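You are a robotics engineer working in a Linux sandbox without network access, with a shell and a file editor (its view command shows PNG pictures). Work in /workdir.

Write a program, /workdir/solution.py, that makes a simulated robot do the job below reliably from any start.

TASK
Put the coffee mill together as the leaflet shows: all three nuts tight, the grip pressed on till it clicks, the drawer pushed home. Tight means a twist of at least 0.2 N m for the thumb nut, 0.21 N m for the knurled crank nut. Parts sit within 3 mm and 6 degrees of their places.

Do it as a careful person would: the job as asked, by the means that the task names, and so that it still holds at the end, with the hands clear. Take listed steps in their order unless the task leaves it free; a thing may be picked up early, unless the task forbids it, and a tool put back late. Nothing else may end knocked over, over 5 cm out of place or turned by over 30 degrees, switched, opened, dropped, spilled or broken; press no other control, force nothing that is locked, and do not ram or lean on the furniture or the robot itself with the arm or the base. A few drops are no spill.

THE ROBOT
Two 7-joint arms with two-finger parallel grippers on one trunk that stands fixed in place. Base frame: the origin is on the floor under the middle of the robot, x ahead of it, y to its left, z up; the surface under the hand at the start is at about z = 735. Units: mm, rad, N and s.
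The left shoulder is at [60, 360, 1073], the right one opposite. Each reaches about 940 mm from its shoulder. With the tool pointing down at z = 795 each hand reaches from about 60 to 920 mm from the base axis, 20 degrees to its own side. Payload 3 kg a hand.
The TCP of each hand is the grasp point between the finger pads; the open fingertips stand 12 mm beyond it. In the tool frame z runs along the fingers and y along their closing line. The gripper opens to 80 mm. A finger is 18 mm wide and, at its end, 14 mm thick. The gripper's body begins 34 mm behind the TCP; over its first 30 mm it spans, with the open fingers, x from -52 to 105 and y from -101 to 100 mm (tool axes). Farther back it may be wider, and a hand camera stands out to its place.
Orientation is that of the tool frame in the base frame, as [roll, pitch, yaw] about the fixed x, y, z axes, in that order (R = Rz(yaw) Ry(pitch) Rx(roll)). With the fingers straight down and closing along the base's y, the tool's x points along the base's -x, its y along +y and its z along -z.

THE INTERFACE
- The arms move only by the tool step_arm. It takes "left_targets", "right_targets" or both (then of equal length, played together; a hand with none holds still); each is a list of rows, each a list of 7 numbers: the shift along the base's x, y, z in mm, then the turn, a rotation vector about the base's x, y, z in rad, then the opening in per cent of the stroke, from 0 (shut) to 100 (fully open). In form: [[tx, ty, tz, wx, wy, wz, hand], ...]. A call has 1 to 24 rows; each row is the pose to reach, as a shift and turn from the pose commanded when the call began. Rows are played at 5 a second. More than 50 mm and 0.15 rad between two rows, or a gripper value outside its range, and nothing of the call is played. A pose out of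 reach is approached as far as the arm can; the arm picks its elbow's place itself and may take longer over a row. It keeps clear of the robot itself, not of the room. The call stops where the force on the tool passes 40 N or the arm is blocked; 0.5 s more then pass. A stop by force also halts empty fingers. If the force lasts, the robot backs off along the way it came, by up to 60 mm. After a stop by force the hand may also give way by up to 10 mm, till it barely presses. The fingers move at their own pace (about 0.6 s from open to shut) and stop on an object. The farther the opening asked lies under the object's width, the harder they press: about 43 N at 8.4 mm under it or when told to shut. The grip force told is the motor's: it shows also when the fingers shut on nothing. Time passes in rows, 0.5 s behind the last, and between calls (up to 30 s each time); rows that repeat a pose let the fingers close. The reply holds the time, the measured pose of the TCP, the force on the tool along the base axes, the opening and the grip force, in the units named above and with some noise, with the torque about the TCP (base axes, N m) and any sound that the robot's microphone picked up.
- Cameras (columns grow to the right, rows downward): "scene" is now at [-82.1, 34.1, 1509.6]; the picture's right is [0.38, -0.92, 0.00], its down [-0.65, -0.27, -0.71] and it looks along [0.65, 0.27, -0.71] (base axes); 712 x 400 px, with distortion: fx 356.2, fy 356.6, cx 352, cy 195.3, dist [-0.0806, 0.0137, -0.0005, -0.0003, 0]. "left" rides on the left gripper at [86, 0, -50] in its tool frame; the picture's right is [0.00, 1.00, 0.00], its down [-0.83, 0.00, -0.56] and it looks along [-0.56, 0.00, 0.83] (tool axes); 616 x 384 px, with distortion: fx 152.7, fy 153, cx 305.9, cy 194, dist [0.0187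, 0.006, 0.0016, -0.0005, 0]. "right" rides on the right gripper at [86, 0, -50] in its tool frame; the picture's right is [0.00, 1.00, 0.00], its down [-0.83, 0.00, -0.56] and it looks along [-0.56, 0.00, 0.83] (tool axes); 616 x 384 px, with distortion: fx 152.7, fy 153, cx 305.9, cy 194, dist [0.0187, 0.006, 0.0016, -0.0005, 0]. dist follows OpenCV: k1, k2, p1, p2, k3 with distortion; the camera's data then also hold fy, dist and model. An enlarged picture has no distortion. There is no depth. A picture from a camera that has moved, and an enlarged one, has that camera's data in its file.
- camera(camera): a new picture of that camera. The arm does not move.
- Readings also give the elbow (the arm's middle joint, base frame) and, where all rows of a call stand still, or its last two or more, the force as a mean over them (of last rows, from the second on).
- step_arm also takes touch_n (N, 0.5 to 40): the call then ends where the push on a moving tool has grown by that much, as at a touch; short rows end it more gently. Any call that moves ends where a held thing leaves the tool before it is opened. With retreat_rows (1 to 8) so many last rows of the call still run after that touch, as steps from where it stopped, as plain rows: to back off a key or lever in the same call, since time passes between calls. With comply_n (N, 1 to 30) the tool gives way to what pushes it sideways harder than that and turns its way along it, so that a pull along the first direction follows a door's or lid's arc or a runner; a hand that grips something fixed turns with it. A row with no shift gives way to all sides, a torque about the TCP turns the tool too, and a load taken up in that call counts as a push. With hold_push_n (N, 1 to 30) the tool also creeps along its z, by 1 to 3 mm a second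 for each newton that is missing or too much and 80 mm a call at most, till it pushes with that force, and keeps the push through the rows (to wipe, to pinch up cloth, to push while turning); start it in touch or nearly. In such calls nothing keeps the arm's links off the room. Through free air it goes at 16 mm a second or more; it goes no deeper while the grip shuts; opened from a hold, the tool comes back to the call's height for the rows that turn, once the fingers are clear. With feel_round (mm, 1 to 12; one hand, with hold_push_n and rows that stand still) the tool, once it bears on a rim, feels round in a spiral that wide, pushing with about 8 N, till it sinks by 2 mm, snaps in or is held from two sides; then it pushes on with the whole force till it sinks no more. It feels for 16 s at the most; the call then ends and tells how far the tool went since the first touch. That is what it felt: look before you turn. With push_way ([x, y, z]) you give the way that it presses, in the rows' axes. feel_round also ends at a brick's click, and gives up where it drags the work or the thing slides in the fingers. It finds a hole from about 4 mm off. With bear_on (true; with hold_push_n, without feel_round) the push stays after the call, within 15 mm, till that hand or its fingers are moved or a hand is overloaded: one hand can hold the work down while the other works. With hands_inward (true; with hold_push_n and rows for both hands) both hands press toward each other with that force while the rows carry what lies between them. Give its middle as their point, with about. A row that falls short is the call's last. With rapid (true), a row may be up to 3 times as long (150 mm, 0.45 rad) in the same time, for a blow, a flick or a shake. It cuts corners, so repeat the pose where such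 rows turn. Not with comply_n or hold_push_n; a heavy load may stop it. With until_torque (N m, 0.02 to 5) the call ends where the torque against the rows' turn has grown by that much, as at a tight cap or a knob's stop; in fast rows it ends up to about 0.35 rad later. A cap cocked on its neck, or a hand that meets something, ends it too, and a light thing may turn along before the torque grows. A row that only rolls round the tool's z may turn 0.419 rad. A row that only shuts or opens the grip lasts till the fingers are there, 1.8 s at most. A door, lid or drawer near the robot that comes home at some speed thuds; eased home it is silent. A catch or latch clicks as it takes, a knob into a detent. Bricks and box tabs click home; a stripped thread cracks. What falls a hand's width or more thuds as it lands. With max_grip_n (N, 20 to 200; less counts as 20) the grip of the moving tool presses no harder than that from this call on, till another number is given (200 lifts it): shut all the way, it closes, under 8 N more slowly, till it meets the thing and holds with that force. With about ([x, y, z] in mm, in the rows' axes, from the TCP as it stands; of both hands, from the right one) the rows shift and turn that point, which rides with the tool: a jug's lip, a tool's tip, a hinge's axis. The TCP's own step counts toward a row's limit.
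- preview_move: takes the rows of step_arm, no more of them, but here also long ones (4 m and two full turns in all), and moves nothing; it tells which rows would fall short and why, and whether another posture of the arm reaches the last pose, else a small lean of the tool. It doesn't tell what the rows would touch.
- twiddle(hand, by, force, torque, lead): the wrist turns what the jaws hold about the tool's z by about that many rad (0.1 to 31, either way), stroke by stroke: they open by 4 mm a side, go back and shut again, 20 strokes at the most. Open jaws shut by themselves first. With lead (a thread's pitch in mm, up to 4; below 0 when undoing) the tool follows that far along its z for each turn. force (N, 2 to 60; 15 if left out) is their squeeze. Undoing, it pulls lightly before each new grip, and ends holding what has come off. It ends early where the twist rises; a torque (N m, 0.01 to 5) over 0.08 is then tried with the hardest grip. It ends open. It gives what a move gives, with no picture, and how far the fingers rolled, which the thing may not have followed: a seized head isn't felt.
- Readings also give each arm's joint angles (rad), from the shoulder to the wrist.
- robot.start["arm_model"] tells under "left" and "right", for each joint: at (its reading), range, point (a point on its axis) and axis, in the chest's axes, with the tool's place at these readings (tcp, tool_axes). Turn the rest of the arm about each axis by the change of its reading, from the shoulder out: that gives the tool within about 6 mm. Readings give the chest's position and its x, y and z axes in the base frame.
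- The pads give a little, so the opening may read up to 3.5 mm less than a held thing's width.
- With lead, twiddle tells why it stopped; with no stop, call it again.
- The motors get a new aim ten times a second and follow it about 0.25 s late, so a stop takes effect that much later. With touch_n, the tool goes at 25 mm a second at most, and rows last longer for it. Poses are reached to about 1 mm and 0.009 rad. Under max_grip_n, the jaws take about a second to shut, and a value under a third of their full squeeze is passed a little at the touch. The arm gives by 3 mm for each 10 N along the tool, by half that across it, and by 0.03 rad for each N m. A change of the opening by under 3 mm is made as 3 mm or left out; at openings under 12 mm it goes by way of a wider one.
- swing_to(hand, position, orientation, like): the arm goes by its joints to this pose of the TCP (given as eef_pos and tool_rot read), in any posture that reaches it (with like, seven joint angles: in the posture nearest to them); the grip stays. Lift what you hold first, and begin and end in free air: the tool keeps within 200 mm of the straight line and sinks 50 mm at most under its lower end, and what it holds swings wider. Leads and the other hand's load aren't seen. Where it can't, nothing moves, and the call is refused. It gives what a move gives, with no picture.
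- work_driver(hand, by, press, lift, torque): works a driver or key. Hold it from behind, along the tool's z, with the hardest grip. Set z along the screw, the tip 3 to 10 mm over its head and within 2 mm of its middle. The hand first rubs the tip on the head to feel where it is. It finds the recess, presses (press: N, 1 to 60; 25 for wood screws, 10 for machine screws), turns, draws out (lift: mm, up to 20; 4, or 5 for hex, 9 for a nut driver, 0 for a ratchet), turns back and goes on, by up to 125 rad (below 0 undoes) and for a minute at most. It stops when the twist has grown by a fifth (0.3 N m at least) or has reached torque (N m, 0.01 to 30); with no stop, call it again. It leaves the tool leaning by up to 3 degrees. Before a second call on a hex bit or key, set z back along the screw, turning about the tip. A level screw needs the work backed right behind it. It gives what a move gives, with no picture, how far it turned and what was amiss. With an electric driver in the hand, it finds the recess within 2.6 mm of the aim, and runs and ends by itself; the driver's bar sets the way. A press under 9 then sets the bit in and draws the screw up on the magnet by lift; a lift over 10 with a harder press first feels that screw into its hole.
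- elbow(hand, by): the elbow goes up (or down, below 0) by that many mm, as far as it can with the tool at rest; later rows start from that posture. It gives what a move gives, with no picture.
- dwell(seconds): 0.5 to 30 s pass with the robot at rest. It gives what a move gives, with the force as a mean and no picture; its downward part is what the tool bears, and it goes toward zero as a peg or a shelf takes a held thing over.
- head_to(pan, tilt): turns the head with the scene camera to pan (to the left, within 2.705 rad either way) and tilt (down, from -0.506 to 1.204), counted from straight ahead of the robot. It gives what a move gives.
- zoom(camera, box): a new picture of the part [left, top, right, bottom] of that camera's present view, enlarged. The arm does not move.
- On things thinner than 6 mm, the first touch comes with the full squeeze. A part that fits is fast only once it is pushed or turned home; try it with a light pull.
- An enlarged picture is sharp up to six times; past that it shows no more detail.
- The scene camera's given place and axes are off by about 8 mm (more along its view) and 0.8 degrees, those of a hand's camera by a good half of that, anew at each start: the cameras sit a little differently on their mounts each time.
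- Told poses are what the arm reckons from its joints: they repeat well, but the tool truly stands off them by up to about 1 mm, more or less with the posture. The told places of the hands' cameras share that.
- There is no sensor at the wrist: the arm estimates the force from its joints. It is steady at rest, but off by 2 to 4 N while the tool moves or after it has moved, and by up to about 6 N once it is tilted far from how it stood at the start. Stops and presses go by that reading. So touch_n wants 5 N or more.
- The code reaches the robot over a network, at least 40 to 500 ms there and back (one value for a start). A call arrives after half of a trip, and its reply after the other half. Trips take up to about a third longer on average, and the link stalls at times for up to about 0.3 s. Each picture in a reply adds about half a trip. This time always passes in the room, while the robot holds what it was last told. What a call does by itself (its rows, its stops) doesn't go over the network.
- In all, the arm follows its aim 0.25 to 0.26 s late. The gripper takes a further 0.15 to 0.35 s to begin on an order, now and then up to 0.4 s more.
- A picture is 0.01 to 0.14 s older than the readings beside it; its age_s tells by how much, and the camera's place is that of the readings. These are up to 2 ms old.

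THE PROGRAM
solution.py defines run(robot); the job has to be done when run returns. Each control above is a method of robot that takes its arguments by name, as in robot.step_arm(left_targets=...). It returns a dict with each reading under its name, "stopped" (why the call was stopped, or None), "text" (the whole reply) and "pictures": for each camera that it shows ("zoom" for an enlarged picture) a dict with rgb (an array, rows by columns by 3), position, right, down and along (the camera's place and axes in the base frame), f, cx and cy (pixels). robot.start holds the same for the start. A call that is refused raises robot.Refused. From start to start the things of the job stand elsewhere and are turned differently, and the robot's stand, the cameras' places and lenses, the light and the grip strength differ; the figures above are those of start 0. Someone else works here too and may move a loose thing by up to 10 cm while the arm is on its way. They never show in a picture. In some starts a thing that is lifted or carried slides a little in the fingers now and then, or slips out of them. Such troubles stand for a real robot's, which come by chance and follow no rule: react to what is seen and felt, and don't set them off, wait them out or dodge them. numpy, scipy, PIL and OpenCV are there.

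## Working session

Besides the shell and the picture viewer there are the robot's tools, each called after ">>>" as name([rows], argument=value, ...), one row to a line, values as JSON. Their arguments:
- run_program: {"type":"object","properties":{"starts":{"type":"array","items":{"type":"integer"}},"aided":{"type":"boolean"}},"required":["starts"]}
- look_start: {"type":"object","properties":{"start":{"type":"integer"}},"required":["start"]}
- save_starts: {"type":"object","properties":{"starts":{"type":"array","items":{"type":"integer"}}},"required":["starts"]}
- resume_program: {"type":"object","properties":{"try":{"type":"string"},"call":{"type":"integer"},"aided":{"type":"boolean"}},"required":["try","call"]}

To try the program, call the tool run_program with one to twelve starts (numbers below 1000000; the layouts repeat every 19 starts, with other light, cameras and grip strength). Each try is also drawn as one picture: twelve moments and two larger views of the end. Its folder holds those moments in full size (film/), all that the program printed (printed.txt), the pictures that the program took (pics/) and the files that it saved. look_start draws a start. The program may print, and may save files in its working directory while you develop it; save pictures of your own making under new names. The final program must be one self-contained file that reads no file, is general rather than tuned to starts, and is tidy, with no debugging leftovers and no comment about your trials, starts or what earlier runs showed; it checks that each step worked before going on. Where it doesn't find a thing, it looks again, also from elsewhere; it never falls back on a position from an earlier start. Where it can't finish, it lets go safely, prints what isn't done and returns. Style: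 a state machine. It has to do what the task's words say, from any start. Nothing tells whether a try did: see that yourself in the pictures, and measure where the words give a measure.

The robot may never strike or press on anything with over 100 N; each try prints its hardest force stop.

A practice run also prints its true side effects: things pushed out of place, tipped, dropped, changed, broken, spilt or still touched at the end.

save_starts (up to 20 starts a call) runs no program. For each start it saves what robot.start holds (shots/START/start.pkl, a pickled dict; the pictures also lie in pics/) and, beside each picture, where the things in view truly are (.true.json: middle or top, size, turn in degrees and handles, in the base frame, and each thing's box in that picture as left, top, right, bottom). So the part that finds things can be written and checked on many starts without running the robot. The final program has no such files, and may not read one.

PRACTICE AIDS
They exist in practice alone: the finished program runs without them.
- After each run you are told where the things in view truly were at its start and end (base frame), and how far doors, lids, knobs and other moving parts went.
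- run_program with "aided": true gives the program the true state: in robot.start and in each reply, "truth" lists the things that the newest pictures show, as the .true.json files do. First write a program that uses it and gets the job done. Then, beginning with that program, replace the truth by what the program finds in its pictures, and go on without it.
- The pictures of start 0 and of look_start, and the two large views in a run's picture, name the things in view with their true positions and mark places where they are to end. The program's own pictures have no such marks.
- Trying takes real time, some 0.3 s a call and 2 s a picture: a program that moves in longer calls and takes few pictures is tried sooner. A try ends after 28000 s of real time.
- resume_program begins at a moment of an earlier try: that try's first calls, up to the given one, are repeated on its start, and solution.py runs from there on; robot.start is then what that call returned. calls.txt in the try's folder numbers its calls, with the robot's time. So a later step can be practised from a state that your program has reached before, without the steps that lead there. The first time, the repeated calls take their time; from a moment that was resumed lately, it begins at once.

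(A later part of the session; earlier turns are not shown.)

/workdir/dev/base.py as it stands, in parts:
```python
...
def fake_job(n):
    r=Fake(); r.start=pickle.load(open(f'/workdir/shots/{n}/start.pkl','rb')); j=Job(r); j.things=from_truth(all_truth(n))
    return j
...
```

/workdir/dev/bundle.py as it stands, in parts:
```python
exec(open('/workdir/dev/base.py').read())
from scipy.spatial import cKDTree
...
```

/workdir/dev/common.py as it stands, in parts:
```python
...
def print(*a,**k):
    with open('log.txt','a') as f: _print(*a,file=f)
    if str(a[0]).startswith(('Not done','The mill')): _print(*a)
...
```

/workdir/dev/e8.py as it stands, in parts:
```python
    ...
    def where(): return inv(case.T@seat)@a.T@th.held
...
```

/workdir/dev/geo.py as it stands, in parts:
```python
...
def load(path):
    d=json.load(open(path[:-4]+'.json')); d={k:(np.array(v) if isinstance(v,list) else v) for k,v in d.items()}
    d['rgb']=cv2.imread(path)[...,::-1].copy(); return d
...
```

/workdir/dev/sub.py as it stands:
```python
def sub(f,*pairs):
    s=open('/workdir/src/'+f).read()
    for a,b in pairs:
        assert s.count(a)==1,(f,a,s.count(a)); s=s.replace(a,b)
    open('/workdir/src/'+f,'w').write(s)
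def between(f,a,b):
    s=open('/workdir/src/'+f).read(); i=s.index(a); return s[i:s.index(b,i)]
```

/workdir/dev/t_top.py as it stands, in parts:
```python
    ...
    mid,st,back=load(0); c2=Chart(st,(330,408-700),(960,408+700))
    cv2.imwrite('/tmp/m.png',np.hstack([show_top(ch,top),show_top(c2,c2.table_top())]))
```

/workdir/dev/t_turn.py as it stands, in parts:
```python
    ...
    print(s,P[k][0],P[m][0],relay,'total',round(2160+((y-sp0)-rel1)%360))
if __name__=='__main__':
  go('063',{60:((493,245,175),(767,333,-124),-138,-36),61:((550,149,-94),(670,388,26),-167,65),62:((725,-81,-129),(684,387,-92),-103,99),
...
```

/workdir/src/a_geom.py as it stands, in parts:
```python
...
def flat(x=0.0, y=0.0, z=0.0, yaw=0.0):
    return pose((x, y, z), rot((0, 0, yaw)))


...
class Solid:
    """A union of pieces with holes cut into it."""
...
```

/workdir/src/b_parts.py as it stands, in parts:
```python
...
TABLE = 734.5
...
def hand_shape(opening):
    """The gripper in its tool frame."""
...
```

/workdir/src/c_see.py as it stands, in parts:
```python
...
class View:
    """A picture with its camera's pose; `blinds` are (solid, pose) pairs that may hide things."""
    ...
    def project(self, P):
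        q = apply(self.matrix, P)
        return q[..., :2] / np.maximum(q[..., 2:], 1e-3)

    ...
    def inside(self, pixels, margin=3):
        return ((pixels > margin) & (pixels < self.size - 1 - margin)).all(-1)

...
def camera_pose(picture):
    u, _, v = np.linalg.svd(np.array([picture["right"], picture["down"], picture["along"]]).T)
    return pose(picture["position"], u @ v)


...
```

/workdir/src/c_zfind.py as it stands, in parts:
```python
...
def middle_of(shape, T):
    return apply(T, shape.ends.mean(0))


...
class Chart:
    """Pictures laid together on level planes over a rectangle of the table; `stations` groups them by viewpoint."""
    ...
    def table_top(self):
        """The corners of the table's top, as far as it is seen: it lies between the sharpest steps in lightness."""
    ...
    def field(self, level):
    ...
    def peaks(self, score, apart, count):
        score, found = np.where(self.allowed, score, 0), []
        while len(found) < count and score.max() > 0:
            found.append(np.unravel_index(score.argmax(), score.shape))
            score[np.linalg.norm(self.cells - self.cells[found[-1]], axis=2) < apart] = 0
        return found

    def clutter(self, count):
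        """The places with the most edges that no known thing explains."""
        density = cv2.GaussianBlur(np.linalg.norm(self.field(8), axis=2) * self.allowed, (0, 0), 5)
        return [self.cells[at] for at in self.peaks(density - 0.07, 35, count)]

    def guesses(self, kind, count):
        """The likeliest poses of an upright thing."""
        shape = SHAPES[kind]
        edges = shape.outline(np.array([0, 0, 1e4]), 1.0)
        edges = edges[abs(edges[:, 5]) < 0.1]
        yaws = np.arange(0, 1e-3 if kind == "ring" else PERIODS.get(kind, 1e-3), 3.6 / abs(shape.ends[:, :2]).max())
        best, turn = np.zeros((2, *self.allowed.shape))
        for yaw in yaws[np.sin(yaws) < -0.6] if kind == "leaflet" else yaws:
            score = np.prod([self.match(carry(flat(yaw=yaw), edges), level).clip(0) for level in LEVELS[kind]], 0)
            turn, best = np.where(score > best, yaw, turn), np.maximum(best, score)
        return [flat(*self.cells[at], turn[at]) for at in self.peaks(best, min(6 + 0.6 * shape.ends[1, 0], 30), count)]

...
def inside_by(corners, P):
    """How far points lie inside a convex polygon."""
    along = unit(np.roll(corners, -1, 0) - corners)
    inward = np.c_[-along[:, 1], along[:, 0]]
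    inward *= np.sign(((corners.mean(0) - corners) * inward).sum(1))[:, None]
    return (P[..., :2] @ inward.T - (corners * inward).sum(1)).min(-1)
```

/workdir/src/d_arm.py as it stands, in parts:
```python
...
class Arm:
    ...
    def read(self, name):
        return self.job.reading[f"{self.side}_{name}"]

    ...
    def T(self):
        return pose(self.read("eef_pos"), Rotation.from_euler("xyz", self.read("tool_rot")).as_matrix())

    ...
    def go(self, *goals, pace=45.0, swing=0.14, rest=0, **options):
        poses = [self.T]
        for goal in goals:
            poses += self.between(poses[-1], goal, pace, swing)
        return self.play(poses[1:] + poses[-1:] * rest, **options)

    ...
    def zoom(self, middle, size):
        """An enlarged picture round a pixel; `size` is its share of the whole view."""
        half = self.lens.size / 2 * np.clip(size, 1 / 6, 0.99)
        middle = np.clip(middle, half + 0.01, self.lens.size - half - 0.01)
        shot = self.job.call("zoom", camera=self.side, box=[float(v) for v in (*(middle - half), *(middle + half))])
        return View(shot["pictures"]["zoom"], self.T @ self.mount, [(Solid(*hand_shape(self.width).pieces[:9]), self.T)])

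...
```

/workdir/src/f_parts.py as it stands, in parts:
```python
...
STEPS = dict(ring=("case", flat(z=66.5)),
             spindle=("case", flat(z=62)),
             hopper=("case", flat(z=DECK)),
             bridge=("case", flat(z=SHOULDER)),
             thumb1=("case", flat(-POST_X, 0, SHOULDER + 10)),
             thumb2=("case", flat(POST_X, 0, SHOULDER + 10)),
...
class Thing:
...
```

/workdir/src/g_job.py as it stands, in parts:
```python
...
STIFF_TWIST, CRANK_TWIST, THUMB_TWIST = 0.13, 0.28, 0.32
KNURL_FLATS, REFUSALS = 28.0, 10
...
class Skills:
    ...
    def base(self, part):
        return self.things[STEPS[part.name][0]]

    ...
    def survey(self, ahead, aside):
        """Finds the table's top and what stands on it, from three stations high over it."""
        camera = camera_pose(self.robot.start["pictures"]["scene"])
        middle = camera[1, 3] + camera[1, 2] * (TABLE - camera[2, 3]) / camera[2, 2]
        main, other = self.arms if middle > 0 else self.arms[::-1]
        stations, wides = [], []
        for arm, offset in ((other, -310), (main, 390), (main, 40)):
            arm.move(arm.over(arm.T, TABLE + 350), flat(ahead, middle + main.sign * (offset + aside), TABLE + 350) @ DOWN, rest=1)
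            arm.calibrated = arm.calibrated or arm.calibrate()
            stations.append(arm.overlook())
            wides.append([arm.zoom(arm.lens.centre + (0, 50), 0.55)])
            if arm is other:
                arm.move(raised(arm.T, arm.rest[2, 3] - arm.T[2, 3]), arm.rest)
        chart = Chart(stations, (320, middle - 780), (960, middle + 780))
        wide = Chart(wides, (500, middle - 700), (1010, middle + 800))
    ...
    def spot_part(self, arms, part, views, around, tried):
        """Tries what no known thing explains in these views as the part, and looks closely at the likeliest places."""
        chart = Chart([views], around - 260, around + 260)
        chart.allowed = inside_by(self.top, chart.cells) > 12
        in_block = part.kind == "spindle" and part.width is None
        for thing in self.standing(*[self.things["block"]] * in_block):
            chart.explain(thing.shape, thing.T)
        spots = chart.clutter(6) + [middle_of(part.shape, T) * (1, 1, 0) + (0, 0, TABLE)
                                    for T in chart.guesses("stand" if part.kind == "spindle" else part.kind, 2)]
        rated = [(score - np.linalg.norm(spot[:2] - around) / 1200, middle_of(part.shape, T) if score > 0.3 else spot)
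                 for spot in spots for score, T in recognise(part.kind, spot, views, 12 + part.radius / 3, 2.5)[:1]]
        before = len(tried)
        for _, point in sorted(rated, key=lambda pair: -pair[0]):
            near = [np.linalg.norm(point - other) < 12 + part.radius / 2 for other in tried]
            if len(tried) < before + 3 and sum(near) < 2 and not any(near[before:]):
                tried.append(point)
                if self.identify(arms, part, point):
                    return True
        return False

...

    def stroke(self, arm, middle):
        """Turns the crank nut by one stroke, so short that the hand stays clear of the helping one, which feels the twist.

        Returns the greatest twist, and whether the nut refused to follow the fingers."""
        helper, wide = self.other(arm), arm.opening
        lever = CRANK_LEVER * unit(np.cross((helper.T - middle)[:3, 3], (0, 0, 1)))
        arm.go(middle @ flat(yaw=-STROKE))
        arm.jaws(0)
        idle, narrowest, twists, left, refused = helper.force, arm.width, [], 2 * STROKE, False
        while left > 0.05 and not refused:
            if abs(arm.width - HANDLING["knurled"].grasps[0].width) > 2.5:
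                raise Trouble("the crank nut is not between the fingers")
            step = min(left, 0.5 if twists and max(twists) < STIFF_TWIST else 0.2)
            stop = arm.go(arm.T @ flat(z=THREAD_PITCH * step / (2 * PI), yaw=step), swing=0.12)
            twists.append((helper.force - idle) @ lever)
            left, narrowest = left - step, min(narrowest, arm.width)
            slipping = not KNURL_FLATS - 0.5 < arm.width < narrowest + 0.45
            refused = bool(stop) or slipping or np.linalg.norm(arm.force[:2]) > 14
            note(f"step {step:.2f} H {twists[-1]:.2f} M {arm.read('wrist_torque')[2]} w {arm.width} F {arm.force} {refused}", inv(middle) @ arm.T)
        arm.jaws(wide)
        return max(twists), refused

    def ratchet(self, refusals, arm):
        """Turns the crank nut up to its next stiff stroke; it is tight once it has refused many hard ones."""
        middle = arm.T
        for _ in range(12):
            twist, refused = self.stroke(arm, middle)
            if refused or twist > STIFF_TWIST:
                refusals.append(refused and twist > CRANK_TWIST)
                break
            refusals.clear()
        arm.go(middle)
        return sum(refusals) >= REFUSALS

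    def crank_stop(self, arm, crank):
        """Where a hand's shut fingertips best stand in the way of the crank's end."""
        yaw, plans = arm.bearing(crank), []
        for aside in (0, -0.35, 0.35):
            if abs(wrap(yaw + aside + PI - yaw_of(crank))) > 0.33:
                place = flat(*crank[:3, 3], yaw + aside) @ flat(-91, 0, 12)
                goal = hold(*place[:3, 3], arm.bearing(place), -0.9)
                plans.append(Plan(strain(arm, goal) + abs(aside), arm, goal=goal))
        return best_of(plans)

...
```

```bash
cd /workdir; python3 - <<'E'
import itertools,json,glob,numpy as np
d='runs/063_start70'
L=[l.split() for l in open(d+'/calls.txt') if l[0].isdigit()]
s=''
for name,g in itertools.groupby(L[:360],key=lambda l:l[3]):
    g=list(g)
    s+=f'{g[0][0]}:'+{'step_arm':'S%d'%len(g),'zoom':'z%d'%len(g)}.get(name,name)+' '
print(s)
fs=sorted(glob.glob(d+'/pics/*zoom.json'),key=lambda f:int(f.split('/')[-1].split('_')[0]))
last=None
for f in fs[60:190]:
    j=json.load(open(f)); r,dn,a=[np.array(j[k]) for k in('right','down','along')]
    x=-.83*dn-.56*a; z=-.56*dn+.83*a
    p=np.array(j['position'])-86*x+50*z
    if last is None or np.linalg.norm(p-last)>2: print(f.split('/')[-1],np.round(p),round(np.degrees(np.arctan2(-x[1],-x[0]))))
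    last=p
E
```

```text
1:S1 2:z9 11:S2 13:z9 22:S1 23:z5 28:S2 30:z2 32:S1 33:z1 34:S2 36:z1 37:S1 38:z1 39:S2 41:z1 42:S5 47:z1 48:S1 49:z1 50:S2 52:z1 53:S1 54:z1 55:S2 57:z2 59:S2 61:z1 62:S2 64:z2 66:S1 67:z1 68:S1 69:z1 70:S2 72:z1 73:S1 74:z1 75:S2 77:z2 79:S3 82:z1 83:S2 85:z2 87:S2 89:z1 90:S1 91:z1 92:S3 95:z1 96:S1 97:z2 99:S5 104:z1 105:S2 107:z2 109:S2 111:z1 112:S1 113:z1 114:S2 116:z1 117:S1 118:z1 119:S1 120:z2 122:S5 127:z1 128:S2 130:z2 132:S2 134:z1 135:S1 136:z1 137:S2 139:z1 140:S1 141:z1 142:S2 144:z2 146:S2 148:z1 149:S3 152:z2 154:S1 155:twiddle 156:S3 159:z2 161:S1 162:twiddle 163:S3 166:z2 168:S1 169:twiddle 170:S3 173:z2 175:S1 176:twiddle 177:S3 180:z4 184:S2 186:z1 187:S1 188:z1 189:S2 191:z1 192:S1 193:z1 194:S2 196:z2 198:S2 200:z1 201:S3 204:z2 206:S1 207:twiddle 208:S3 211:z2 213:S1 214:twiddle 215:S3 218:z2 220:S1 221:twiddle 222:S3 225:z4 229:S1 230:z1 231:S5 236:z1 237:S2 239:z1 240:S1 241:z1 242:S2 244:z1 245:S1 246:z1 247:S2 249:z3 252:S25 277:z1 278:S1 279:z3 282:S40 322:z1 323:S2 325:z2 327:S2 329:z1 330:S1 331:z1 332:S2 334:z1 335:S1 336:z1 337:S1 338:z2 340:S2 342:z1 343:S3 346:z2 348:S1 349:swing_to 350:S4 354:z2 356:S5 
142_zoom.json [617. 498. 938.] -87
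149_zoom.json [617. 497. 884.] -87
152_zoom.json [616. 497. 913.] -87
157_zoom.json [580. 636. 829.] -90
159_zoom.json [580. 636. 768.] -90
163_zoom.json [580. 635. 751.] -90
165_zoom.json [580. 635. 781.] -90
168_zoom.json [614. 557. 904.] -43
172_zoom.json [615. 557. 893.] -42
177_zoom.json [615. 557. 920.] -42
215_zoom.json [398.  50. 829.] -90
217_zoom.json [396.  50. 768.] -90
220_zoom.json [396.  51. 752.] -90
222_zoom.json [395.  51. 782.] -90
226_zoom.json [622. 439. 903.] -42
230_zoom.json [619. 439. 895.] -43
234_zoom.json [620. 439. 920.] -43
263_zoom.json [618. 465. 921.] -88
269_zoom.json [608. 449. 921.] -88
272_zoom.json [621. 308. 841.] 60
274_zoom.json [623. 310. 781.] 60
278_zoom.json [624. 309. 750.] 60
280_zoom.json [623. 309. 780.] 60
283_zoom.json [609. 481. 936.] -89
312_zoom.json [606. 480. 919.] -91
314_zoom.json [607. 480. 928.] -91
358_zoom.json [609. 481. 906.] -73
361_zoom.json [608. 481. 937.] -73
365_zoom.json [472. 282. 834.] -45
367_zoom.json [473. 282. 773.] -45
370_zoom.json [472. 282. 752.] -45
372_zoom.json [472. 283. 781.] -45
374_zoom.json [609. 480. 940.] -29
378_zoom.json [609. 480. 928.] -29
382_zoom.json [609. 481. 997.] -33
391_zoom.json [609. 481. 952.] -123
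800_zoom.json [610. 479. 987.] -33
813_zoom.json [425. 457. 848.] -30
815_zoom.json [425. 455. 788.] -30
819_zoom.json [ 404.  468. 1055.] -30
825_zoom.json [443. 396. 850.] -30
828_zoom.json [420. 397. 851.] -150
831_zoom.json [431. 402. 847.] -45
833_zoom.json [432. 403. 787.] -45
836_zoom.json [432. 402. 761.] -45
838_zoom.json [432. 403. 791.] -45
841_zoom.json [612. 399. 950.] -43
846_zoom.json [612. 398. 936.] -43
850_zoom.json [612. 399. 966.] -43
863_zoom.json [586. 138. 852.] -75
865_zoom.json [586. 137. 792.] -76
868_zoom.json [587. 137. 765.] -75
```

```bash
cd /workdir; cat dev/e_jam0.py; echo -------; cat dev/e_jam.py; echo -------; cat dev/common.py; echo ------; cat dev/trace.py; echo -----; cat dev/e_stop.py; echo ----; cat dev/e_truth.py; cat dev/sub.py
```

```text
D.pics=False
def bench(robot,n,total):
    global j,arm,helper,HT,S,mid,truth,plain,cross,twist,wide,attempt,undo
    st=pickle.load(open(f'/workdir/shots/{n}/start.pkl','rb')); robot.start.update(st)
    j=setup(robot,n); j.call('dwell',seconds=.5)
    for a in j.arms: a.opening=a.width
    arm,helper=sorted(j.arms,key=lambda a:-a.width); HT=helper.T
    middle=flat(*arm.T[:3,3],yaw_of(arm.T@DOWN))@DOWN; wide=41
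    rad=(helper.T-middle)[:2,3]; tan=np.array([rad[1],-rad[0]])/np.linalg.norm(rad)
    def twist(): return helper.force[:2]@tan*.085
    S=dict(total=total,last=None,c0=None)
    def truth():
        j.call('zoom',camera=arm.side,box=[200.,100.,420.,330.])
        y={k:(true(k) or [((0,0,0),0,0)])[0] for k in('case','spindle','knurled','crank')}; now=y['knurled'][1]-y['spindle'][1]
        if S['last'] is not None: S['total']+=(S['last']-now+180)%360-180
        else: S['c0']=np.array(y['case'][0][:2])
        S['last']=now; S['shift']=np.array(y['case'][0][:2])-S['c0']
        S['info']=f"play {(y['crank'][1]-y['spindle'][1]+45)%90-45:.0f} crank {y['crank'][1]:.0f} tilts {y['spindle'][2]},{y['crank'][2]},{y['knurled'][2]} shift {S['shift']}"
        return S['total']
    def mid(): return flat(*S['shift'])@middle
    def plain(a,b):
        arm.go(mid()@flat(yaw=a),swing=.14); arm.jaws(0); arm.go(arm.T@flat(yaw=b-a),swing=.14); arm.jaws(wide)
    def cross(way):
        helper.go(flat(*S['shift'])@HT@flat(z=-32),pace=16); plain(-.37*way,.37*way); helper.go(flat(*S['shift'])@HT,pace=12)
    def undo():
        cross(1)
        for _ in range(7):
            if truth()>2140: plain(.6,-.6)
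        cross(-1); truth(); print('undone',S['total'],S['info'])
    def attempt(strat):
        arm.go(raised(mid(),8),mid()@flat(yaw=-STROKE+.3*(strat=='back')),swing=.14); arm.jaws(0)
        if strat=='back': arm.go(arm.T@flat(yaw=-.3),swing=.12)
        if strat=='up': arm.go(raised(arm.T,3))
        if strat=='down': arm.go(raised(arm.T,-3))
        idle=twist(); H=[];W=[arm.width]
        for k in range(6):
            if strat=='rock':
                T=arm.T; arm.play([T@flat(yaw=.05*i)@pose(turn=rot(.035*np.array(v))) for i,v in enumerate([(1,0,0),(0,1,0),(-1,0,0),(0,-1,0)],1)]+[T@flat(z=.03,yaw=.2)])
            else: arm.go(arm.T@flat(z=.03,yaw=0.2),swing=.12)
            if k==0 and strat in('hup','hdown'): helper.go(raised(helper.T,3 if strat=='hup' else -3))
            H.append(twist()-idle); W.append(arm.width)
            if W[-1]>min(W)+.45 or W[-1]<27.5: break
        F=arm.force; arm.jaws(wide)
        if strat in('hup','hdown'): helper.go(flat(*S['shift'])@HT)
        now=truth(); print(strat,'total',now,'H',np.array(H),f'idle {idle:.2f} W',np.array(W),'F',F,S['info'])
        return now
    show(arm); show(helper); truth(); print(S['info'])
-------
def run(robot):
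    bench(robot,69,2161); t0=time.time()
    order=['back','up','hup','rock','down','hdown']; k=0
    for cycle in range(8):
        still=0
        for s in range(9):
            before=S['total']; now=attempt('plain')
            if now>2200: print('== NO JAM'); break
            still=still+1 if now>2150 and now-before<4 else 0
            if still>=1: break
        for _ in range(6):
            if S['total']>2200: break
            strat=order[k%6]; k+=1
            for _ in range(2):
                if attempt(strat)>2200: print('== PASSED by',strat); break
        if k>=16 or time.time()-t0>600: break
        undo()
    arm.go(mid()); arm.go(raised(arm.T,40),pace=12)
-------


import pickle, os, time
np.set_printoptions(precision=2,suppress=True,linewidth=200)
_print=print
def print(*a,**k):
    with open('log.txt','a') as f: _print(*a,file=f)
    if str(a[0]).startswith(('Not done','The mill')): _print(*a)
def desc(T):
    return f'{T[:3,3].round(2)} yaw {np.degrees(yaw_of(T)):.2f} tilt {np.degrees(rotvec((flat(yaw=-yaw_of(T))@T)[:3,:3])[:2]).round(2)}'
NAMES=dict(case='coffee mill case',ring='ring burr',spindle='burr spindle',hopper='brass mill hopper',bridge='bearing bridge',crank='mill crank',drawer='wooden mill drawer',thumb='thumb nut',knurled='knurled crank nut',grip='crank grip',block='spindle block')
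class D: n=0; job=None; truth=None; pics=True; fits=[]
def overlay(view,items,name,s=1.0):
    im=cv2.resize(view.rgb[...,::-1],None,fx=s,fy=s,interpolation=cv2.INTER_CUBIC)
    for shape,T in items:
        E=view.outline(shape,T,7/view.scale(T[:3,3]))
        for u in view.project(apply(T,E[:,:3])): cv2.circle(im,(int((u[0]+.5)*s*8-4),int((u[1]+.5)*s*8-4)),6,(255,0,255),-1,cv2.LINE_AA,3)
    cv2.imwrite(f'o{D.n:03d}_{name}.jpg',im,[1,92])
_refine=refine
def refine(shape,T,views,spread,*a,**k):
    T2,q=_refine(shape,T,views,spread,*a,**k)
    if not D.job.things: return T2,q
    kind=next((k for k,s in SHAPES.items() if s is shape),'x')
    print(f'   [{D.n}] fit {kind} {desc(T2)} share {q:.2f} | moved {desc(inv(T)@T2)}')
    if D.pics: overlay(views[-1],[(shape,T2)],kind)
    v=views[-1]; pickle.dump((kind,v.rgb,v.f,v.centre,v.T,T2,D.job.reading),open(f'f{D.n:03d}_{kind}.pkl','wb'))
    return T2,q
_call=Skills.call
def call(s,name,**k):
    D.n+=1; D.job=s
    r=_call(s,name,**k)
    if r.get('truth'): D.truth=r['truth']
    if name not in('zoom','camera'):
        extra=[l for l in r['text'].split('\n') if not l.startswith(('t:','left_','right_','chest','head ','left joints','right joints','stops so far'))]
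        if extra or r['stopped']: print("   !",D.n,name,str(extra or r["stopped"]).replace("the force on the tool changed by as much as was asked; the commanded pose now lies on the row's line, as far along as the tool got","TOUCH")[:260])
    return r
Skills.call=call
def show(a,tag=''):
    print(f'[{D.n}]',tag,'t',a.job.reading['t'],desc(a.T@DOWN),'F',a.force,'M',a.read('wrist_torque'),'w',a.width,a.read('grip_force'))
def true(kind): return [(t['centre'],t['yaw'],t['tilt']) for t in D.truth if t['name']==NAMES[kind]]
def from_truth(things):
    out={}
    for kind,name in NAMES.items():
        for i,t in enumerate([t for t in things if t['name']==name]):
            T=flat(*t['centre'][:2],t['foot_top_z'][0]-.5+8*(kind=='spindle'),np.radians(t['yaw']))@flat(-39.7*(kind=='crank'),-31.3*(kind=='drawer'))
            nm=kind+(str(i+1) if kind=='thumb' else ''); out[nm]=Thing(nm,T)
    out['block']=Thing('block',raised(out['spindle'].T,-14))
    return out
def all_truth(n):
    import json
    best={}
    for c in('scene','left','right'):
        ts=json.load(open(f'/workdir/shots/{n%19}/pics/000_{c}.true.json'))['things']
        for t in ts: best[(t['name'],tuple(t['centre']))]=t
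    return list(best.values())
def scene(j,P,rad,name):
    v=View(j.robot.start['pictures']['scene']); P=np.array(P,float); uv=v.project(P); h=max(30,rad*v.scale(P))
    uv=np.clip(uv,[h*1.78+1,h+1],[711-h*1.78,399-h])
    r=j.call('zoom',camera='scene',box=[float(x) for x in(uv[0]-h*1.78,uv[1]-h,uv[0]+h*1.78,uv[1]+h)])
    cv2.imwrite(f'o{D.n:03d}_{name}.jpg',r['pictures']['zoom']['rgb'][...,::-1])
def say(r): print('   TEXT',[l for l in r['text'].split('\n') if not l.startswith(('t:','left_','right_','chest','head ','left joints','right joints','stops so far'))],{k:v for k,v in r.items() if not k.startswith(('left_','right_','chest','head','text','truth','pictures'))})

def note(tag,T): print(f'   [{D.n}] {tag}',desc(T))
def setup(robot,n):
    j=Job(robot); D.job=j; j.things=from_truth(all_truth(n)); j.scene_lens=View(robot.start['pictures']['scene'])
    found,top=pickle.load(open(f'/workdir/dev/got{n%19}.pkl','rb')); j.top=top
    z0=j.things['drawer'].T[2,3]
    for t in j.things.values(): t.T[2,3]+=734.5-z0
    j.things['leaflet']=Thing('leaflet',found['leaflet'])
    return j
def which(robot):
    c=[t for t in robot.start['truth'] if t['name']==NAMES['case']][0]['centre']
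    return min(range(19),key=lambda n:np.linalg.norm(from_truth(all_truth(n))['case'].T[:2,3]-c[:2]))
def resumed(robot,n,done=(),cal=True):
    st=pickle.load(open(f'/workdir/shots/{n}/start.pkl','rb')); robot.start.update(st)
    j=setup(robot,n); j.call('dwell',seconds=.5); seen=[]
    for c in('scene','left','right'): j.call('camera',camera=c); seen+=[t for t in D.truth if t not in seen]
    D.truth=seen
    for name in ('case',)+tuple(STEPS):
        th=j.things[name]; t=true(th.kind)
        if name in done:
            th.T=j.base(th).T@STEPS[name][1]; th.done=th.on_mill=True
            if name in('spindle','crank'): th.T=flat(*th.T[:3,3],np.radians(t[0][1]))
        elif t and th.kind!='thumb': th.T=flat(*t[0][0][:2],TABLE+14*(name=='spindle'),np.radians(t[0][1]))@flat(-39.7*(name=='crank'),-31.3*(name=='drawer'))
    for a in j.arms:
        a.opening=a.width
        if cal and a.width>20: print('cal',a.calibrate())
    return j
------
def trace(name):
    f=getattr(Job,name)
    def g(s):
        if name!='on_choose': print('>>>',name,s.part and s.part.name,'t',s.reading['t'],'w',s.plan.arm and s.plan.arm.width,'call',D.n)
        r=f(s)
        if name=='on_survey':
            for t in s.things.values(): print('   FOUND',t.name,desc(t.T),t in s.missing)
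        if name=='on_choose' and r is State.FETCH: p=s.plan; print('>>> PLAN',s.part.name,f'{p.cost:.1f}',p.arm.side,p.direct,desc(p.grasp.T@DOWN))
        if name=='on_check' and D.truth: print('   TRUE',true(s.part.kind),'case',true('case'),'crank',true('crank'))
        if name=='on_finish' and 'case' in s.things: scene(s,apply(s.things['case'].T,(0,0,90)),170,'end')
        return r
    setattr(Job,name,g)
for n in dir(Job):
    if n.startswith('on_'): trace(n)
SURV=dict(views=[],back=[])
_ov=Arm.overlook; _zm=Arm.zoom
def pack(a,v): return (v.rgb,v.f,v.centre,v.T,a.T,a.width)
def zoom(a,m,size):
    v=_zm(a,m,size)
    if not a.job.things:
        if size==0.29: SURV['views'].append(pack(a,v))
        if size==0.55:
            SURV['back'].append(pack(a,v))
            if len(SURV['back'])==3: pickle.dump((camera_pose(a.job.robot.start['pictures']['scene']),SURV['views'],SURV['back'],None),open('survey.pkl','wb'))
    elif size==0.29: pickle.dump(pack(a,v),open(f'v{D.n:03d}.pkl','wb'))
    return v
Arm.zoom=zoom
_sp=Job.spot_part
def spot_part(j,arms,part,views,around,tried):
    pickle.dump((part.name,around,j.top,{t.name:t.T for t in j.standing()}),open(f'spot{D.n:03d}.pkl','wb'))
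    if D.truth: print('   SPOT',D.n,part.name,around,'TRUE',true(part.kind))
    r=_sp(j,arms,part,views,around,tried); print('   SPOTTED',r,desc(part.T),part.middle); return r
Job.spot_part=spot_part

_cf=confirm
def confirm(kind,guesses,first,second):
    s,T=_cf(kind,guesses,first,second); print(f'   CONFIRM [{D.n}] {kind} {s:.2f} lean {np.degrees(tilt_of(T)):.0f}',middle_of(SHAPES[kind],T).round())
    overlay(second,[(SHAPES[kind],T)],'confirm_'+kind); return s,T

_sh=Job.shove
def shove(j,arm,thing,stroke):
    print('>>> STROKE',thing.name,arm.side,len(stroke),f'{j.plan.cost:.1f}',desc(stroke[0]@DOWN),'to',stroke[-1][:3,3],'thing',desc(thing.T))
    _sh(j,arm,thing,stroke)
Job.shove=shove
-----
_oc=Job.on_check
def on_check(j):
    r=_oc(j)
    return State.FINISH if j.part.name=='spindle' else r
Job.on_check=on_check
----
_stroke=Job.stroke
def stroke(j,arm,middle):
    r=_stroke(j,arm,middle)
    if r[1] or r[0]>STIFF_TWIST:
        j.call('zoom',camera=arm.side,box=[200.,100.,420.,330.])
        y={k:(true(k) or [(0,0,0)])[0] for k in('case','spindle','crank','knurled')}
        print('STROKE',f'{r[0]:.2f}',r[1],'nut-spindle',(y['knurled'][1]-y['spindle'][1])%360,y)
    else: print('STROKE',f'{r[0]:.2f}')
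    return r
Job.stroke=stroke
D.pics=False
def sub(f,*pairs):
    s=open('/workdir/src/'+f).read()
    for a,b in pairs:
        assert s.count(a)==1,(f,a,s.count(a)); s=s.replace(a,b)
    open('/workdir/src/'+f,'w').write(s)
def between(f,a,b):
    s=open('/workdir/src/'+f).read(); i=s.index(a); return s[i:s.index(b,i)]
```

```bash
cd /workdir; python3 - <<'E'
exec(open('dev/sub.py').read())
sub('g_job.py',
("""        middle = camera[1, 3] + camera[1, 2] * (TABLE - camera[2, 3]) / camera[2, 2]
        main, other = self.arms if middle > 0 else self.arms[::-1]
        stations, wides = [], []
""","""        gaze = camera[1, 3] + camera[1, 2] * (TABLE - camera[2, 3]) / camera[2, 2]
        main, other = self.arms if gaze > 0 else self.arms[::-1]
        middle, stations, wides = main.sign * np.clip(abs(gaze), 180, 370), [], []
"""),
("""    def stroke(self, arm, middle):
""","""    def stroke(self, arm, middle, stiff_ones):
"""),
("""            step = min(left, 0.5 if twists and max(twists) < STIFF_TWIST else 0.2)
""","""            easy = twists and max(twists) < STIFF_TWIST and not stiff_ones
            step = min(left, 0.5 if easy else 0.2 - 0.03 * (stiff_ones % 3))
"""),
(between('g_job.py','    def ratchet','    def crank_stop'),'''    def ratchet(self, stiff, arm):
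        """Turns the crank nut up to its next stiff stroke; it is tight once it has refused many, hard ones among them."""
        middle = arm.T
        for _ in range(12):
            twist, refused = self.stroke(arm, middle, len(stiff))
            if refused or twist > STIFF_TWIST:
                stiff.append((refused, refused and twist > CRANK_TWIST))
                break
            stiff.clear()
        arm.go(middle)
        refusals, hard = np.sum([(0, 0), *stiff], 0)
        return hard >= 4 and refusals + hard >= 2 * REFUSALS

'''))
E
ls runs/063_start63/pics | sed 's/.json//;s/.png//' | sort -n | uniq | tail -120 | tr '\n' ' '; cat runs/063_start63/pics/$(ls runs/063_start63/pics | grep zoom.json | sort -n | tail -1); sed -n 1,80p src/c_see.py
```

```text
171_zoom 175_zoom 176_zoom 178_zoom 181_zoom 183_zoom 187_zoom 188_zoom 191_zoom 195_zoom 196_zoom 203_zoom 204_zoom 212_zoom 213_zoom 220_zoom 221_zoom 222_zoom 223_zoom 226_zoom 228_zoom 231_zoom 234_zoom 239_zoom 240_zoom 241_zoom 242_zoom 245_zoom 249_zoom 252_zoom 256_zoom 257_zoom 258_zoom 259_zoom 262_zoom 265_zoom 269_zoom 272_zoom 275_zoom 276_zoom 277_zoom 278_zoom 283_zoom 286_zoom 289_zoom 293_zoom 294_zoom 295_zoom 296_zoom 299_zoom 302_zoom 306_zoom 309_zoom 310_zoom 311_zoom 312_zoom 315_zoom 319_zoom 322_zoom 327_zoom 328_zoom 329_zoom 330_zoom 334_zoom 336_zoom 338_zoom 345_zoom 346_zoom 347_zoom 348_zoom 352_zoom 355_zoom 357_zoom 359_zoom 360_zoom 361_zoom 362_zoom 366_zoom 369_zoom 372_zoom 374_zoom 375_zoom 376_zoom 377_zoom 380_zoom 384_zoom 387_zoom 389_zoom 390_zoom 391_zoom 392_zoom 395_zoom 397_zoom 401_zoom 404_zoom 405_zoom 406_zoom 407_zoom 411_zoom 415_zoom 417_zoom 421_zoom 422_zoom 423_zoom 424_zoom 427_zoom 430_zoom 433_zoom 434_zoom 435_zoom 436_zoom 440_zoom 443_zoom 447_zoom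 448_zoom 449_zoom 450_zoom 453_zoom 457_zoom 459_zoom {"position": [754.9, -53.1, 876.0], "right": [-0.8652, -0.5014, -0.0035], "down": [-0.4166, 0.7149, 0.5616], "along": [-0.2792, 0.4874, -0.8274], "f": 723.2, "cx": 291.1, "cy": 294.3, "age_s": 0.018}

# ---------------------------------------------------------------- seeing

class View:
    """A picture with its camera's pose; `blinds` are (solid, pose) pairs that may hide things."""

    def __init__(self, picture, camera=None, blinds=()):
        self.f = np.array([picture["f"], picture.get("fy", picture["f"])])
        self.centre = np.array([picture["cx"], picture["cy"]])
        self.dist = np.array(picture.get("dist", np.zeros(5)), float)
        self.rgb = picture["rgb"]
        self.size = np.array(self.rgb.shape[1::-1])
        self.T = camera_pose(picture) if camera is None else camera
        self.blinds = list(blinds)
        self.image = cv2.GaussianBlur(self.rgb.astype(np.float32), (0, 0), 0.7)
        self.fields, self.mask, self.masked = {}, np.ones(self.rgb.shape[:2], np.uint8), 0

    @property
    def matrix(self):
        return np.array([(self.f[0], 0, self.centre[0]), (0, self.f[1], self.centre[1]), (0, 0, 1)]) @ inv(self.T)[:3]

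    def project(self, P):
        q = apply(self.matrix, P)
        return q[..., :2] / np.maximum(q[..., 2:], 1e-3)

    def scale(self, point):
        """Pixels for each mm at a point."""
        return self.f[0] / max(apply(inv(self.T), point)[2], 1.0)

    def inside(self, pixels, margin=3):
        return ((pixels > margin) & (pixels < self.size - 1 - margin)).all(-1)

    def across(self, edges):
        """Pixels of edge points and the unit normals there."""
        pixels = self.project(edges[:, :3])
        along = unit(self.project(edges[:, :3] + 0.1 * edges[:, 3:]) - pixels)
        return pixels, np.c_[along[:, 1], -along[:, 0]]

    def outline(self, shape, T, gap):
        eye = self.T[:3, 3]
        E = shape.outline(apply(inv(T), eye), gap)
        P = apply(T, E[:, :3])
        keep = self.inside(self.project(P))
        for solid, place in self.blinds:
            keep[keep] = ~solid.hides(apply(inv(place), P[keep]), apply(inv(place), eye))
        return E[keep]

    def unhidden(self):
        """Ones for the pixels that no blind covers."""
        for solid, place in self.blinds[self.masked:]:
            pixels = self.project(apply(place, solid.skin))
            dots = np.ones_like(self.mask)
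            dots[tuple(pixels[self.inside(pixels, 0)].astype(int).T[::-1])] = 0
            size = min(int(solid.mesh * self.scale(apply(place, solid.ends.mean(0)))) + 2, 40)
            self.mask &= cv2.erode(dots, np.ones((size, size)))
        self.masked = len(self.blinds)
        return self.mask

    def seek(self, pixels, normals, reach):
        """How far along its normal the best image edge lies from each pixel, and its contrast."""
        d = np.arange(-reach - 1, reach + 1.01, 0.5)
        along = np.c_[-normals[:, 1], normals[:, 0]]
        line = (pixels[:, None] + normals[:, None] * d[:, None])
        strip = np.mean([sample(self.image, line + k * along[:, None], cv2.INTER_CUBIC) for k in (-2, 0, 2)], 0)
        slope = np.linalg.norm(strip[:, 2:] - strip[:, :-2], axis=2)
        a, b, c = slope[:, :-2], slope[:, 1:-1], slope[:, 2:]
        peak = (b > a) & (b >= c) & (b > 3)
        offset = d[2:-2] + 0.25 * (a - c) / np.minimum(a - 2 * b + c, -1e-6) * peak
        best = (peak * b / (b + 15) * np.exp(-0.5 * (offset / (0.6 * reach)) ** 2)).argmax(1)
        each = np.arange(len(best))
        return offset[each, best], (b * peak)[each, best]

    def field(self, blur):
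        blur = 2.0 ** (round(2 * np.log2(max(blur, 0.7))) / 2)
        if blur not in self.fields:
            self.fields[blur] = edge_field(self.rgb, blur)
        return self.fields[blur]
```

```bash
cd /workdir; sed -n 80,175p src/c_see.py; ls runs/063_start63/pics | grep zoom.json | sort -n | head -30 | tr '\n' ' '; cat > dev/t_edge.py <<'E'
exec(open('/workdir/dev/base.py').read())
import json,glob
def note(*a): pass
def pic(d,n,w=80):
    j=json.load(open(f'{d}/pics/{n:03d}_zoom.json')); j['rgb']=cv2.imread(f'{d}/pics/{n:03d}_zoom.png')[...,::-1].copy()
    v=View(j); H=v.T@inv(J.arms[0].mount); v.blinds=[(Solid(*hand_shape(w).pieces[:9]),H)]; return v
J=fake_job(63); d='/workdir/runs/063_start63'
found,top=pickle.load(open('/workdir/dev/got6.pkl','rb')); J.top=top; print(top)
z0=J.things['drawer'].T[2,3]
for t in J.things.values(): t.T[2,3]+=734.5-z0
J.things['leaflet']=Thing('leaflet',found['leaflet'])
for name in('ring','spindle','hopper','bridge','thumb1'):
    th=J.things[name]; th.T=J.base(th).T@STEPS[name][1]; th.done=th.on_mill=True
part=J.things['thumb2']; J.missing=[part]
TRUE=np.array([357,119,TABLE])
if __name__=='__main__':
  ims=[]
  for g in (220,239,256,275,293,309,327,345,359,374,389,404,421,433,447):
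    views=[pic(d,g+k,33) for k in range(4)]
    seen=[bool(v.inside(v.project(TRUE))) for v in views]
    print(g,views[0].T[:3,3].round(),seen)
    for v,s in zip(views,seen):
        if s:
            u=v.project(TRUE+(0,0,7)).astype(int); im=cv2.copyMakeBorder(v.rgb[...,::-1],60,60,60,60,0)[u[1]:u[1]+120,u[0]:u[0]+120]
            im=cv2.resize(im,None,fx=2,fy=2); cv2.putText(im,str(g),(3,15),0,.5,(0,255,0)); ims.append(im); break
  while len(ims)%5: ims.append(ims[0]*0)
  cv2.imwrite('/tmp/m.png',np.vstack([np.hstack(ims[k:k+5]) for k in range(0,len(ims),5)]))
E
python3 dev/t_edge.py
```

```text
def edge_field(image, blur):
    """Edge strength (0 to 1) times the cosine and sine of twice the edge normal's angle."""
    soft = cv2.GaussianBlur(image.astype(np.float32), (0, 0), max(0.7, blur / 2))
    gx, gy = (cv2.Sobel(soft, cv2.CV_32F, *d, scale=max(1, blur / 1.4) / 8) for d in ((1, 0), (0, 1)))
    xx, yy, xy = (gx * gx).sum(2), (gy * gy).sum(2), (gx * gy).sum(2)
    return cv2.GaussianBlur(np.dstack([xx - yy, 2 * xy]) / (xx + yy + 40)[..., None], (0, 0), blur / 2)


def doubled(normals):
    return np.c_[normals[:, 0] ** 2 - normals[:, 1] ** 2, 2 * normals[:, 0] * normals[:, 1]].astype(np.float32)


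def camera_pose(picture):
    u, _, v = np.linalg.svd(np.array([picture["right"], picture["down"], picture["along"]]).T)
    return pose(picture["position"], u @ v)


def sample(image, pixels, how=cv2.INTER_LINEAR):
    pixels = pixels.astype(np.float32)
    return cv2.remap(image, pixels[..., 0], pixels[..., 1], how, borderMode=cv2.BORDER_CONSTANT)


def agreement(view, edges, shifts, blur):
    """For each shift of the edges, the sum of their agreement with the picture's edges."""
    seen = sample(view.field(blur), view.project(edges[None, :, :3] + shifts[:, None]))
    return np.einsum("spk,pk->s", seen, doubled(view.across(edges)[1]))


def snap(outline, T, views, spread, reaches, pivot=None):
    """Moves pose T till the edges from outline(view, T) lie on the pictures' edges.

    `spread` is how far each of the six degrees of freedom may be off, about the frame `pivot`.
    Returns the pose and the share of the edge points that met an edge.
    """
    pivot = T if pivot is None else pivot
    start, back, x = T, inv(pivot), np.zeros(6)
    tiny = np.diag([1e-2] * 3 + [1e-4] * 3)
    prior = np.diag(np.asarray(spread, float) ** -2)

    def placed(change):
        return pivot @ nudge(change) @ back @ start

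    for k, reach in enumerate(reaches):
        if k in (0, 2):
            outlines = [outline(view, placed(x)) for view in views]
        rows, gaps, weights = [], [], []
        for view, E in zip(views, outlines):
            if len(E):
                pixels, normals = view.across(carry(placed(x), E))
                offset, contrast = view.seek(pixels, normals, reach)
                rows.append(np.array([((view.project(apply(placed(x + d), E[:, :3])) - pixels) * normals).sum(1) / d.sum()
                                      for d in tiny]).T)
                gaps.append(offset)
                weights.append(contrast / (contrast + 8))
        if not rows:
            return start, 0.0
        J, gap, weight = np.vstack(rows), np.concatenate(gaps), np.concatenate(weights)
        change = np.zeros(6)
        for soft in np.geomspace(reach, max(0.7, reach / 4), 8):
            w = weight / (1 + ((gap - J @ change) / soft) ** 2) ** 2 / 4
            change = np.linalg.solve(J.T @ (J * w[:, None]) + prior, J.T @ (w * gap) - prior @ x)
        x = x + change
    met = (abs(gap - J @ change) < 1.2) & (weight > 0.35)
    return placed(x), float(met.mean())


def refine(shape, T, views, spread, pivot=None, reaches=(8, 5, 4, 3, 2.5)):
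    def outline(view, place):
        return view.outline(shape, place, max(0.5, 4.5 / view.scale(place[:3, 3])))
    return snap(outline, T, views, spread, reaches, pivot)


def search(shape, T, views, axes, span, grain, turns=(np.eye(4),)):
    """For each pose turn @ T its best shift by up to `span` along two axes; the best come first."""
    steps = np.arange(-span, span + grain / 2, grain)
    shifts = np.stack(np.meshgrid(steps, steps), -1).reshape(-1, 2) @ np.asarray(axes, float)
    found = []
    for turn in turns:
        place, total, count = turn @ T, np.zeros(len(shifts)), 0
        for view in views:
            E = carry(place, view.outline(shape, place, 2.5 * grain))
            if len(E):
                total += agreement(view, E, shifts, grain * view.scale(place[:3, 3]))
                count += len(E)
        found.append((total.max() / (count + 5), pose(shifts[total.argmax()]) @ place))
    return [place for _, place in sorted(found, key=lambda pair: -pair[0])]


def best_fit(shape, starts, views, spread, pivot=None):
    return max((refine(shape, T, views, spread, pivot) for T in starts), key=lambda fit: fit[1])


def about(T, vector):
    """A turn by a rotation vector given in frame T, about its origin."""
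    return T @ pose(turn=rot(vector)) @ inv(T)
002_zoom.json 003_zoom.json 004_zoom.json 005_zoom.json 006_zoom.json 007_zoom.json 008_zoom.json 009_zoom.json 010_zoom.json 014_zoom.json 015_zoom.json 016_zoom.json 017_zoom.json 018_zoom.json 019_zoom.json 020_zoom.json 021_zoom.json 022_zoom.json 025_zoom.json 026_zoom.json 027_zoom.json 028_zoom.json 029_zoom.json 033_zoom.json 034_zoom.json 035_zoom.json 038_zoom.json 041_zoom.json 043_zoom.json 047_zoom.json [[ 920.    382.64]
 [ 918.    856.64]
 [ 916.   1018.64]
 [ 910.   1018.64]
 [ 358.   1010.64]
 [ 358.    -29.36]
 [ 360.   -211.36]
 [ 694.   -211.36]
 [ 798.   -209.36]
 [ 920.   -203.36]]
220 [608. 479. 971.] [False, False, False, False]
239 [ 418.  230. 1105.] [True, False, False, False]
256 [ 571.   77. 1106.] [False, False, False, True]
275 [ 378.   76. 1105.] [False, True, False, False]
293 [ 518.  475. 1106.] [False, False, False, False]
309 [ 725.  420. 1104.] [False, False, False, True]
327 [ 540. -188. 1105.] [False, False, False, True]
345 [ 708.  155. 1106.] [False, False, False, True]
359 [ 499.  345. 1106.] [False, False, False, False]
374 [ 539.  743. 1105.] [False, False, True, False]
389 [ 499.  946. 1106.] [False, False, False, False]
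404 [ 441.  715. 1105.] [False, False, False, False]
421 [ 635.  579. 1105.] [False, False, False, True]
433 [ 650.  276. 1105.] [False, False, False, True]
447 [ 594.  -69. 1106.] [False, False, False, True]
```

View /tmp/m.png

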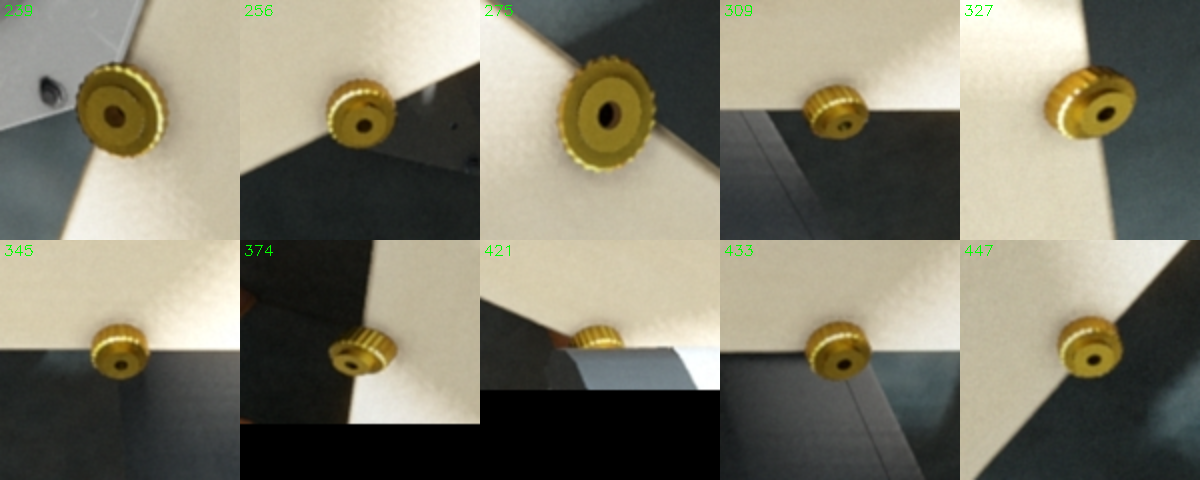

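```bash
cd /workdir; python3 - <<'E'
exec(open('dev/sub.py').read())
sub('c_zfind.py',
(between('c_zfind.py','    def clutter','    def guesses'),'''    def clutter(self, count, rim=False):
        """The places with the most edges that no known thing explains; on the table's rim only slanting edges count."""
        edges = np.where(rim, 1.6 * abs(self.field(8)[..., 1]), np.linalg.norm(self.field(8), axis=2))
        density = cv2.GaussianBlur(edges * self.allowed, (0, 0), 5)
        return [self.cells[at] for at in self.peaks(density - 0.07, 35, count)]

'''))
sub('g_job.py',
("""        chart.allowed = inside_by(self.top, chart.cells) > 12
""","""        inside = inside_by(self.top, chart.cells)
        chart.allowed = inside > -10
"""),
("""        spots = chart.clutter(6) + [middle_of(part.shape, T) * (1, 1, 0) + (0, 0, TABLE)
                                    for T in chart.guesses("stand" if part.kind == "spindle" else part.kind, 2)]
""","""        guesses = chart.guesses("stand" if part.kind == "spindle" else part.kind, 2)
        spots = chart.clutter(6, inside < 12) + [middle_of(part.shape, T) * (1, 1, 0) + (0, 0, TABLE) for T in guesses]
"""))
E
cat > dev/t_edge2.py <<'E'
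exec(open('/workdir/dev/t_edge.py').read().split("if __name__")[0])
st=[[pic(d,g+k) for k in range(4)] for g in(6,18,25)]
cam=camera_pose(J.robot.start['pictures']['scene']); mid=cam[1,3]+cam[1,2]*(TABLE-cam[2,3])/cam[2,2]
J.top=Chart(st,(320,mid-780),(960,mid+780)).table_top(); print(mid,J.top)
def ident(arms,part,point): print('    identify',point.round(),'HIT' if np.linalg.norm((point-TRUE)[:2])<14 else ''); return False
J.identify=ident
_cl=Chart.clutter
def cl(c,*a):
    r=_cl(c,*a); print('    clutter',[tuple(p[:2].round()) for p in r]); return r
Chart.clutter=cl
for g in (239,256,275,293,309,327,345,359,374,389,433,447):
    views=[pic(d,g+k,33) for k in range(4)]
    H=views[0].T@inv(J.arms[0].mount); around=(H@flat(28-320/6,0,320))[:2,3]
    print(g,around.round()); J.spot_part(J.arms,part,views,around,[])
E
python3 dev/t_edge2.py 2>&1 | sed 's/np.float64//g'
```

```text
[[ 920.    382.64]
 [ 918.    856.64]
 [ 916.   1018.64]
 [ 910.   1018.64]
 [ 358.   1010.64]
 [ 358.    -29.36]
 [ 360.   -211.36]
 [ 694.   -211.36]
 [ 798.   -209.36]
 [ 920.   -203.36]]
292.9147589779385 [[ 358.   -205.09]
 [ 358.   1006.91]
 [ 934.   1006.91]
 [ 934.   -205.09]]
239 [475. 133.]
    clutter [((363.0), (127.0)), ((685.0), (-127.0)), ((601.0), (269.0)), ((617.0), (83.0)), ((733.0), (11.0)), ((659.0), (-101.0))]
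    identify [356. 123. 742.] HIT
    identify [617.  83. 734.] 
    identify [597. 259. 734.] 
256 [477. 134.]
    clutter [((367.0), (116.0)), ((601.0), (260.0)), ((499.0), (392.0)), ((735.0), (330.0)), ((611.0), (86.0)), ((543.0), (-20.0))]
    identify [362. 118. 742.] HIT
    identify [351.  26. 734.] 
    identify [601. 260. 734.] 
275 [475. 133.]
    clutter [((363.0), (117.0)), ((595.0), (257.0)), ((673.0), (-127.0)), ((491.0), (391.0)), ((611.0), (77.0)), ((647.0), (-103.0))]
    identify [355. 119. 742.] HIT
    identify [595. 257. 734.] 
    identify [491. 391. 734.] 
293 [613. 416.]
    clutter [((871.0), (236.0)), ((611.0), (290.0)), ((721.0), (642.0)), ((835.0), (256.0)), ((595.0), (258.0)), ((765.0), (306.0))]
    identify [830. 258. 748.] 
    identify [765. 306. 734.] 
    identify [883. 218. 748.] 
309 [615. 419.]
    clutter [((721.0), (627.0)), ((603.0), (267.0)), ((731.0), (661.0)), ((645.0), (677.0)), ((687.0), (641.0)), ((735.0), (331.0))]
    identify [738. 680. 748.] 
    identify [460. 488. 748.] 
    identify [603. 267. 734.] 
327 [597. -92.]
    clutter [((363.0), (106.0)), ((783.0), (-202.0)), ((607.0), (36.0)), ((855.0), (-84.0)), ((823.0), (-68.0)), ((753.0), (-182.0))]
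    identify [355. 111. 742.] HIT
    identify [ 753. -182.  734.] 
    identify [607.  36. 734.] 
345 [597. 156.]
    clutter [((373.0), (120.0)), ((385.0), (378.0)), ((731.0), (328.0)), ((665.0), (54.0)), ((601.0), (262.0)), ((621.0), (84.0))]
    identify [366. 120. 742.] HIT
    identify [612. 255. 742.] 
    identify [406. 373. 742.] 
359 [595. 398.]
    clutter [((471.0), (590.0)), ((605.0), (280.0)), ((853.0), (242.0)), ((717.0), (632.0)), ((821.0), (260.0)), ((793.0), (282.0))]
    identify [478. 583. 748.] 
    identify [445. 484. 734.] 
    identify [605. 280. 734.] 
374 [595. 646.]
    clutter [((715.0), (638.0)), ((471.0), (600.0)), ((725.0), (680.0)), ((725.0), (716.0)), ((727.0), (762.0)), ((729.0), (846.0))]
    identify [480. 602. 748.] 
    identify [450. 501. 748.] 
    identify [423. 432. 748.] 
389 [595. 890.]
    clutter [((707.0), (630.0)), ((719.0), (664.0)), ((725.0), (844.0)), ((721.0), (700.0)), ((723.0), (764.0)), ((727.0), (880.0))]
    identify [723. 764. 734.] 
    identify [725. 844. 734.] 
    identify [727. 880. 734.] 
433 [538. 277.]
    clutter [((372.0), (123.0)), ((602.0), (263.0)), ((622.0), (83.0)), ((446.0), (485.0)), ((668.0), (53.0)), ((486.0), (435.0))]
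    identify [364. 122. 742.] HIT
    identify [602. 263. 734.] 
    identify [457. 482. 748.] 
447 [541.  29.]
    clutter [((367.0), (107.0)), ((597.0), (245.0)), ((749.0), (-13.0)), ((635.0), (195.0)), ((625.0), (-85.0)), ((719.0), (7.0))]
    identify [361. 110. 742.] HIT
    identify [635. 195. 734.] 
    identify [597. 245. 734.] 
```

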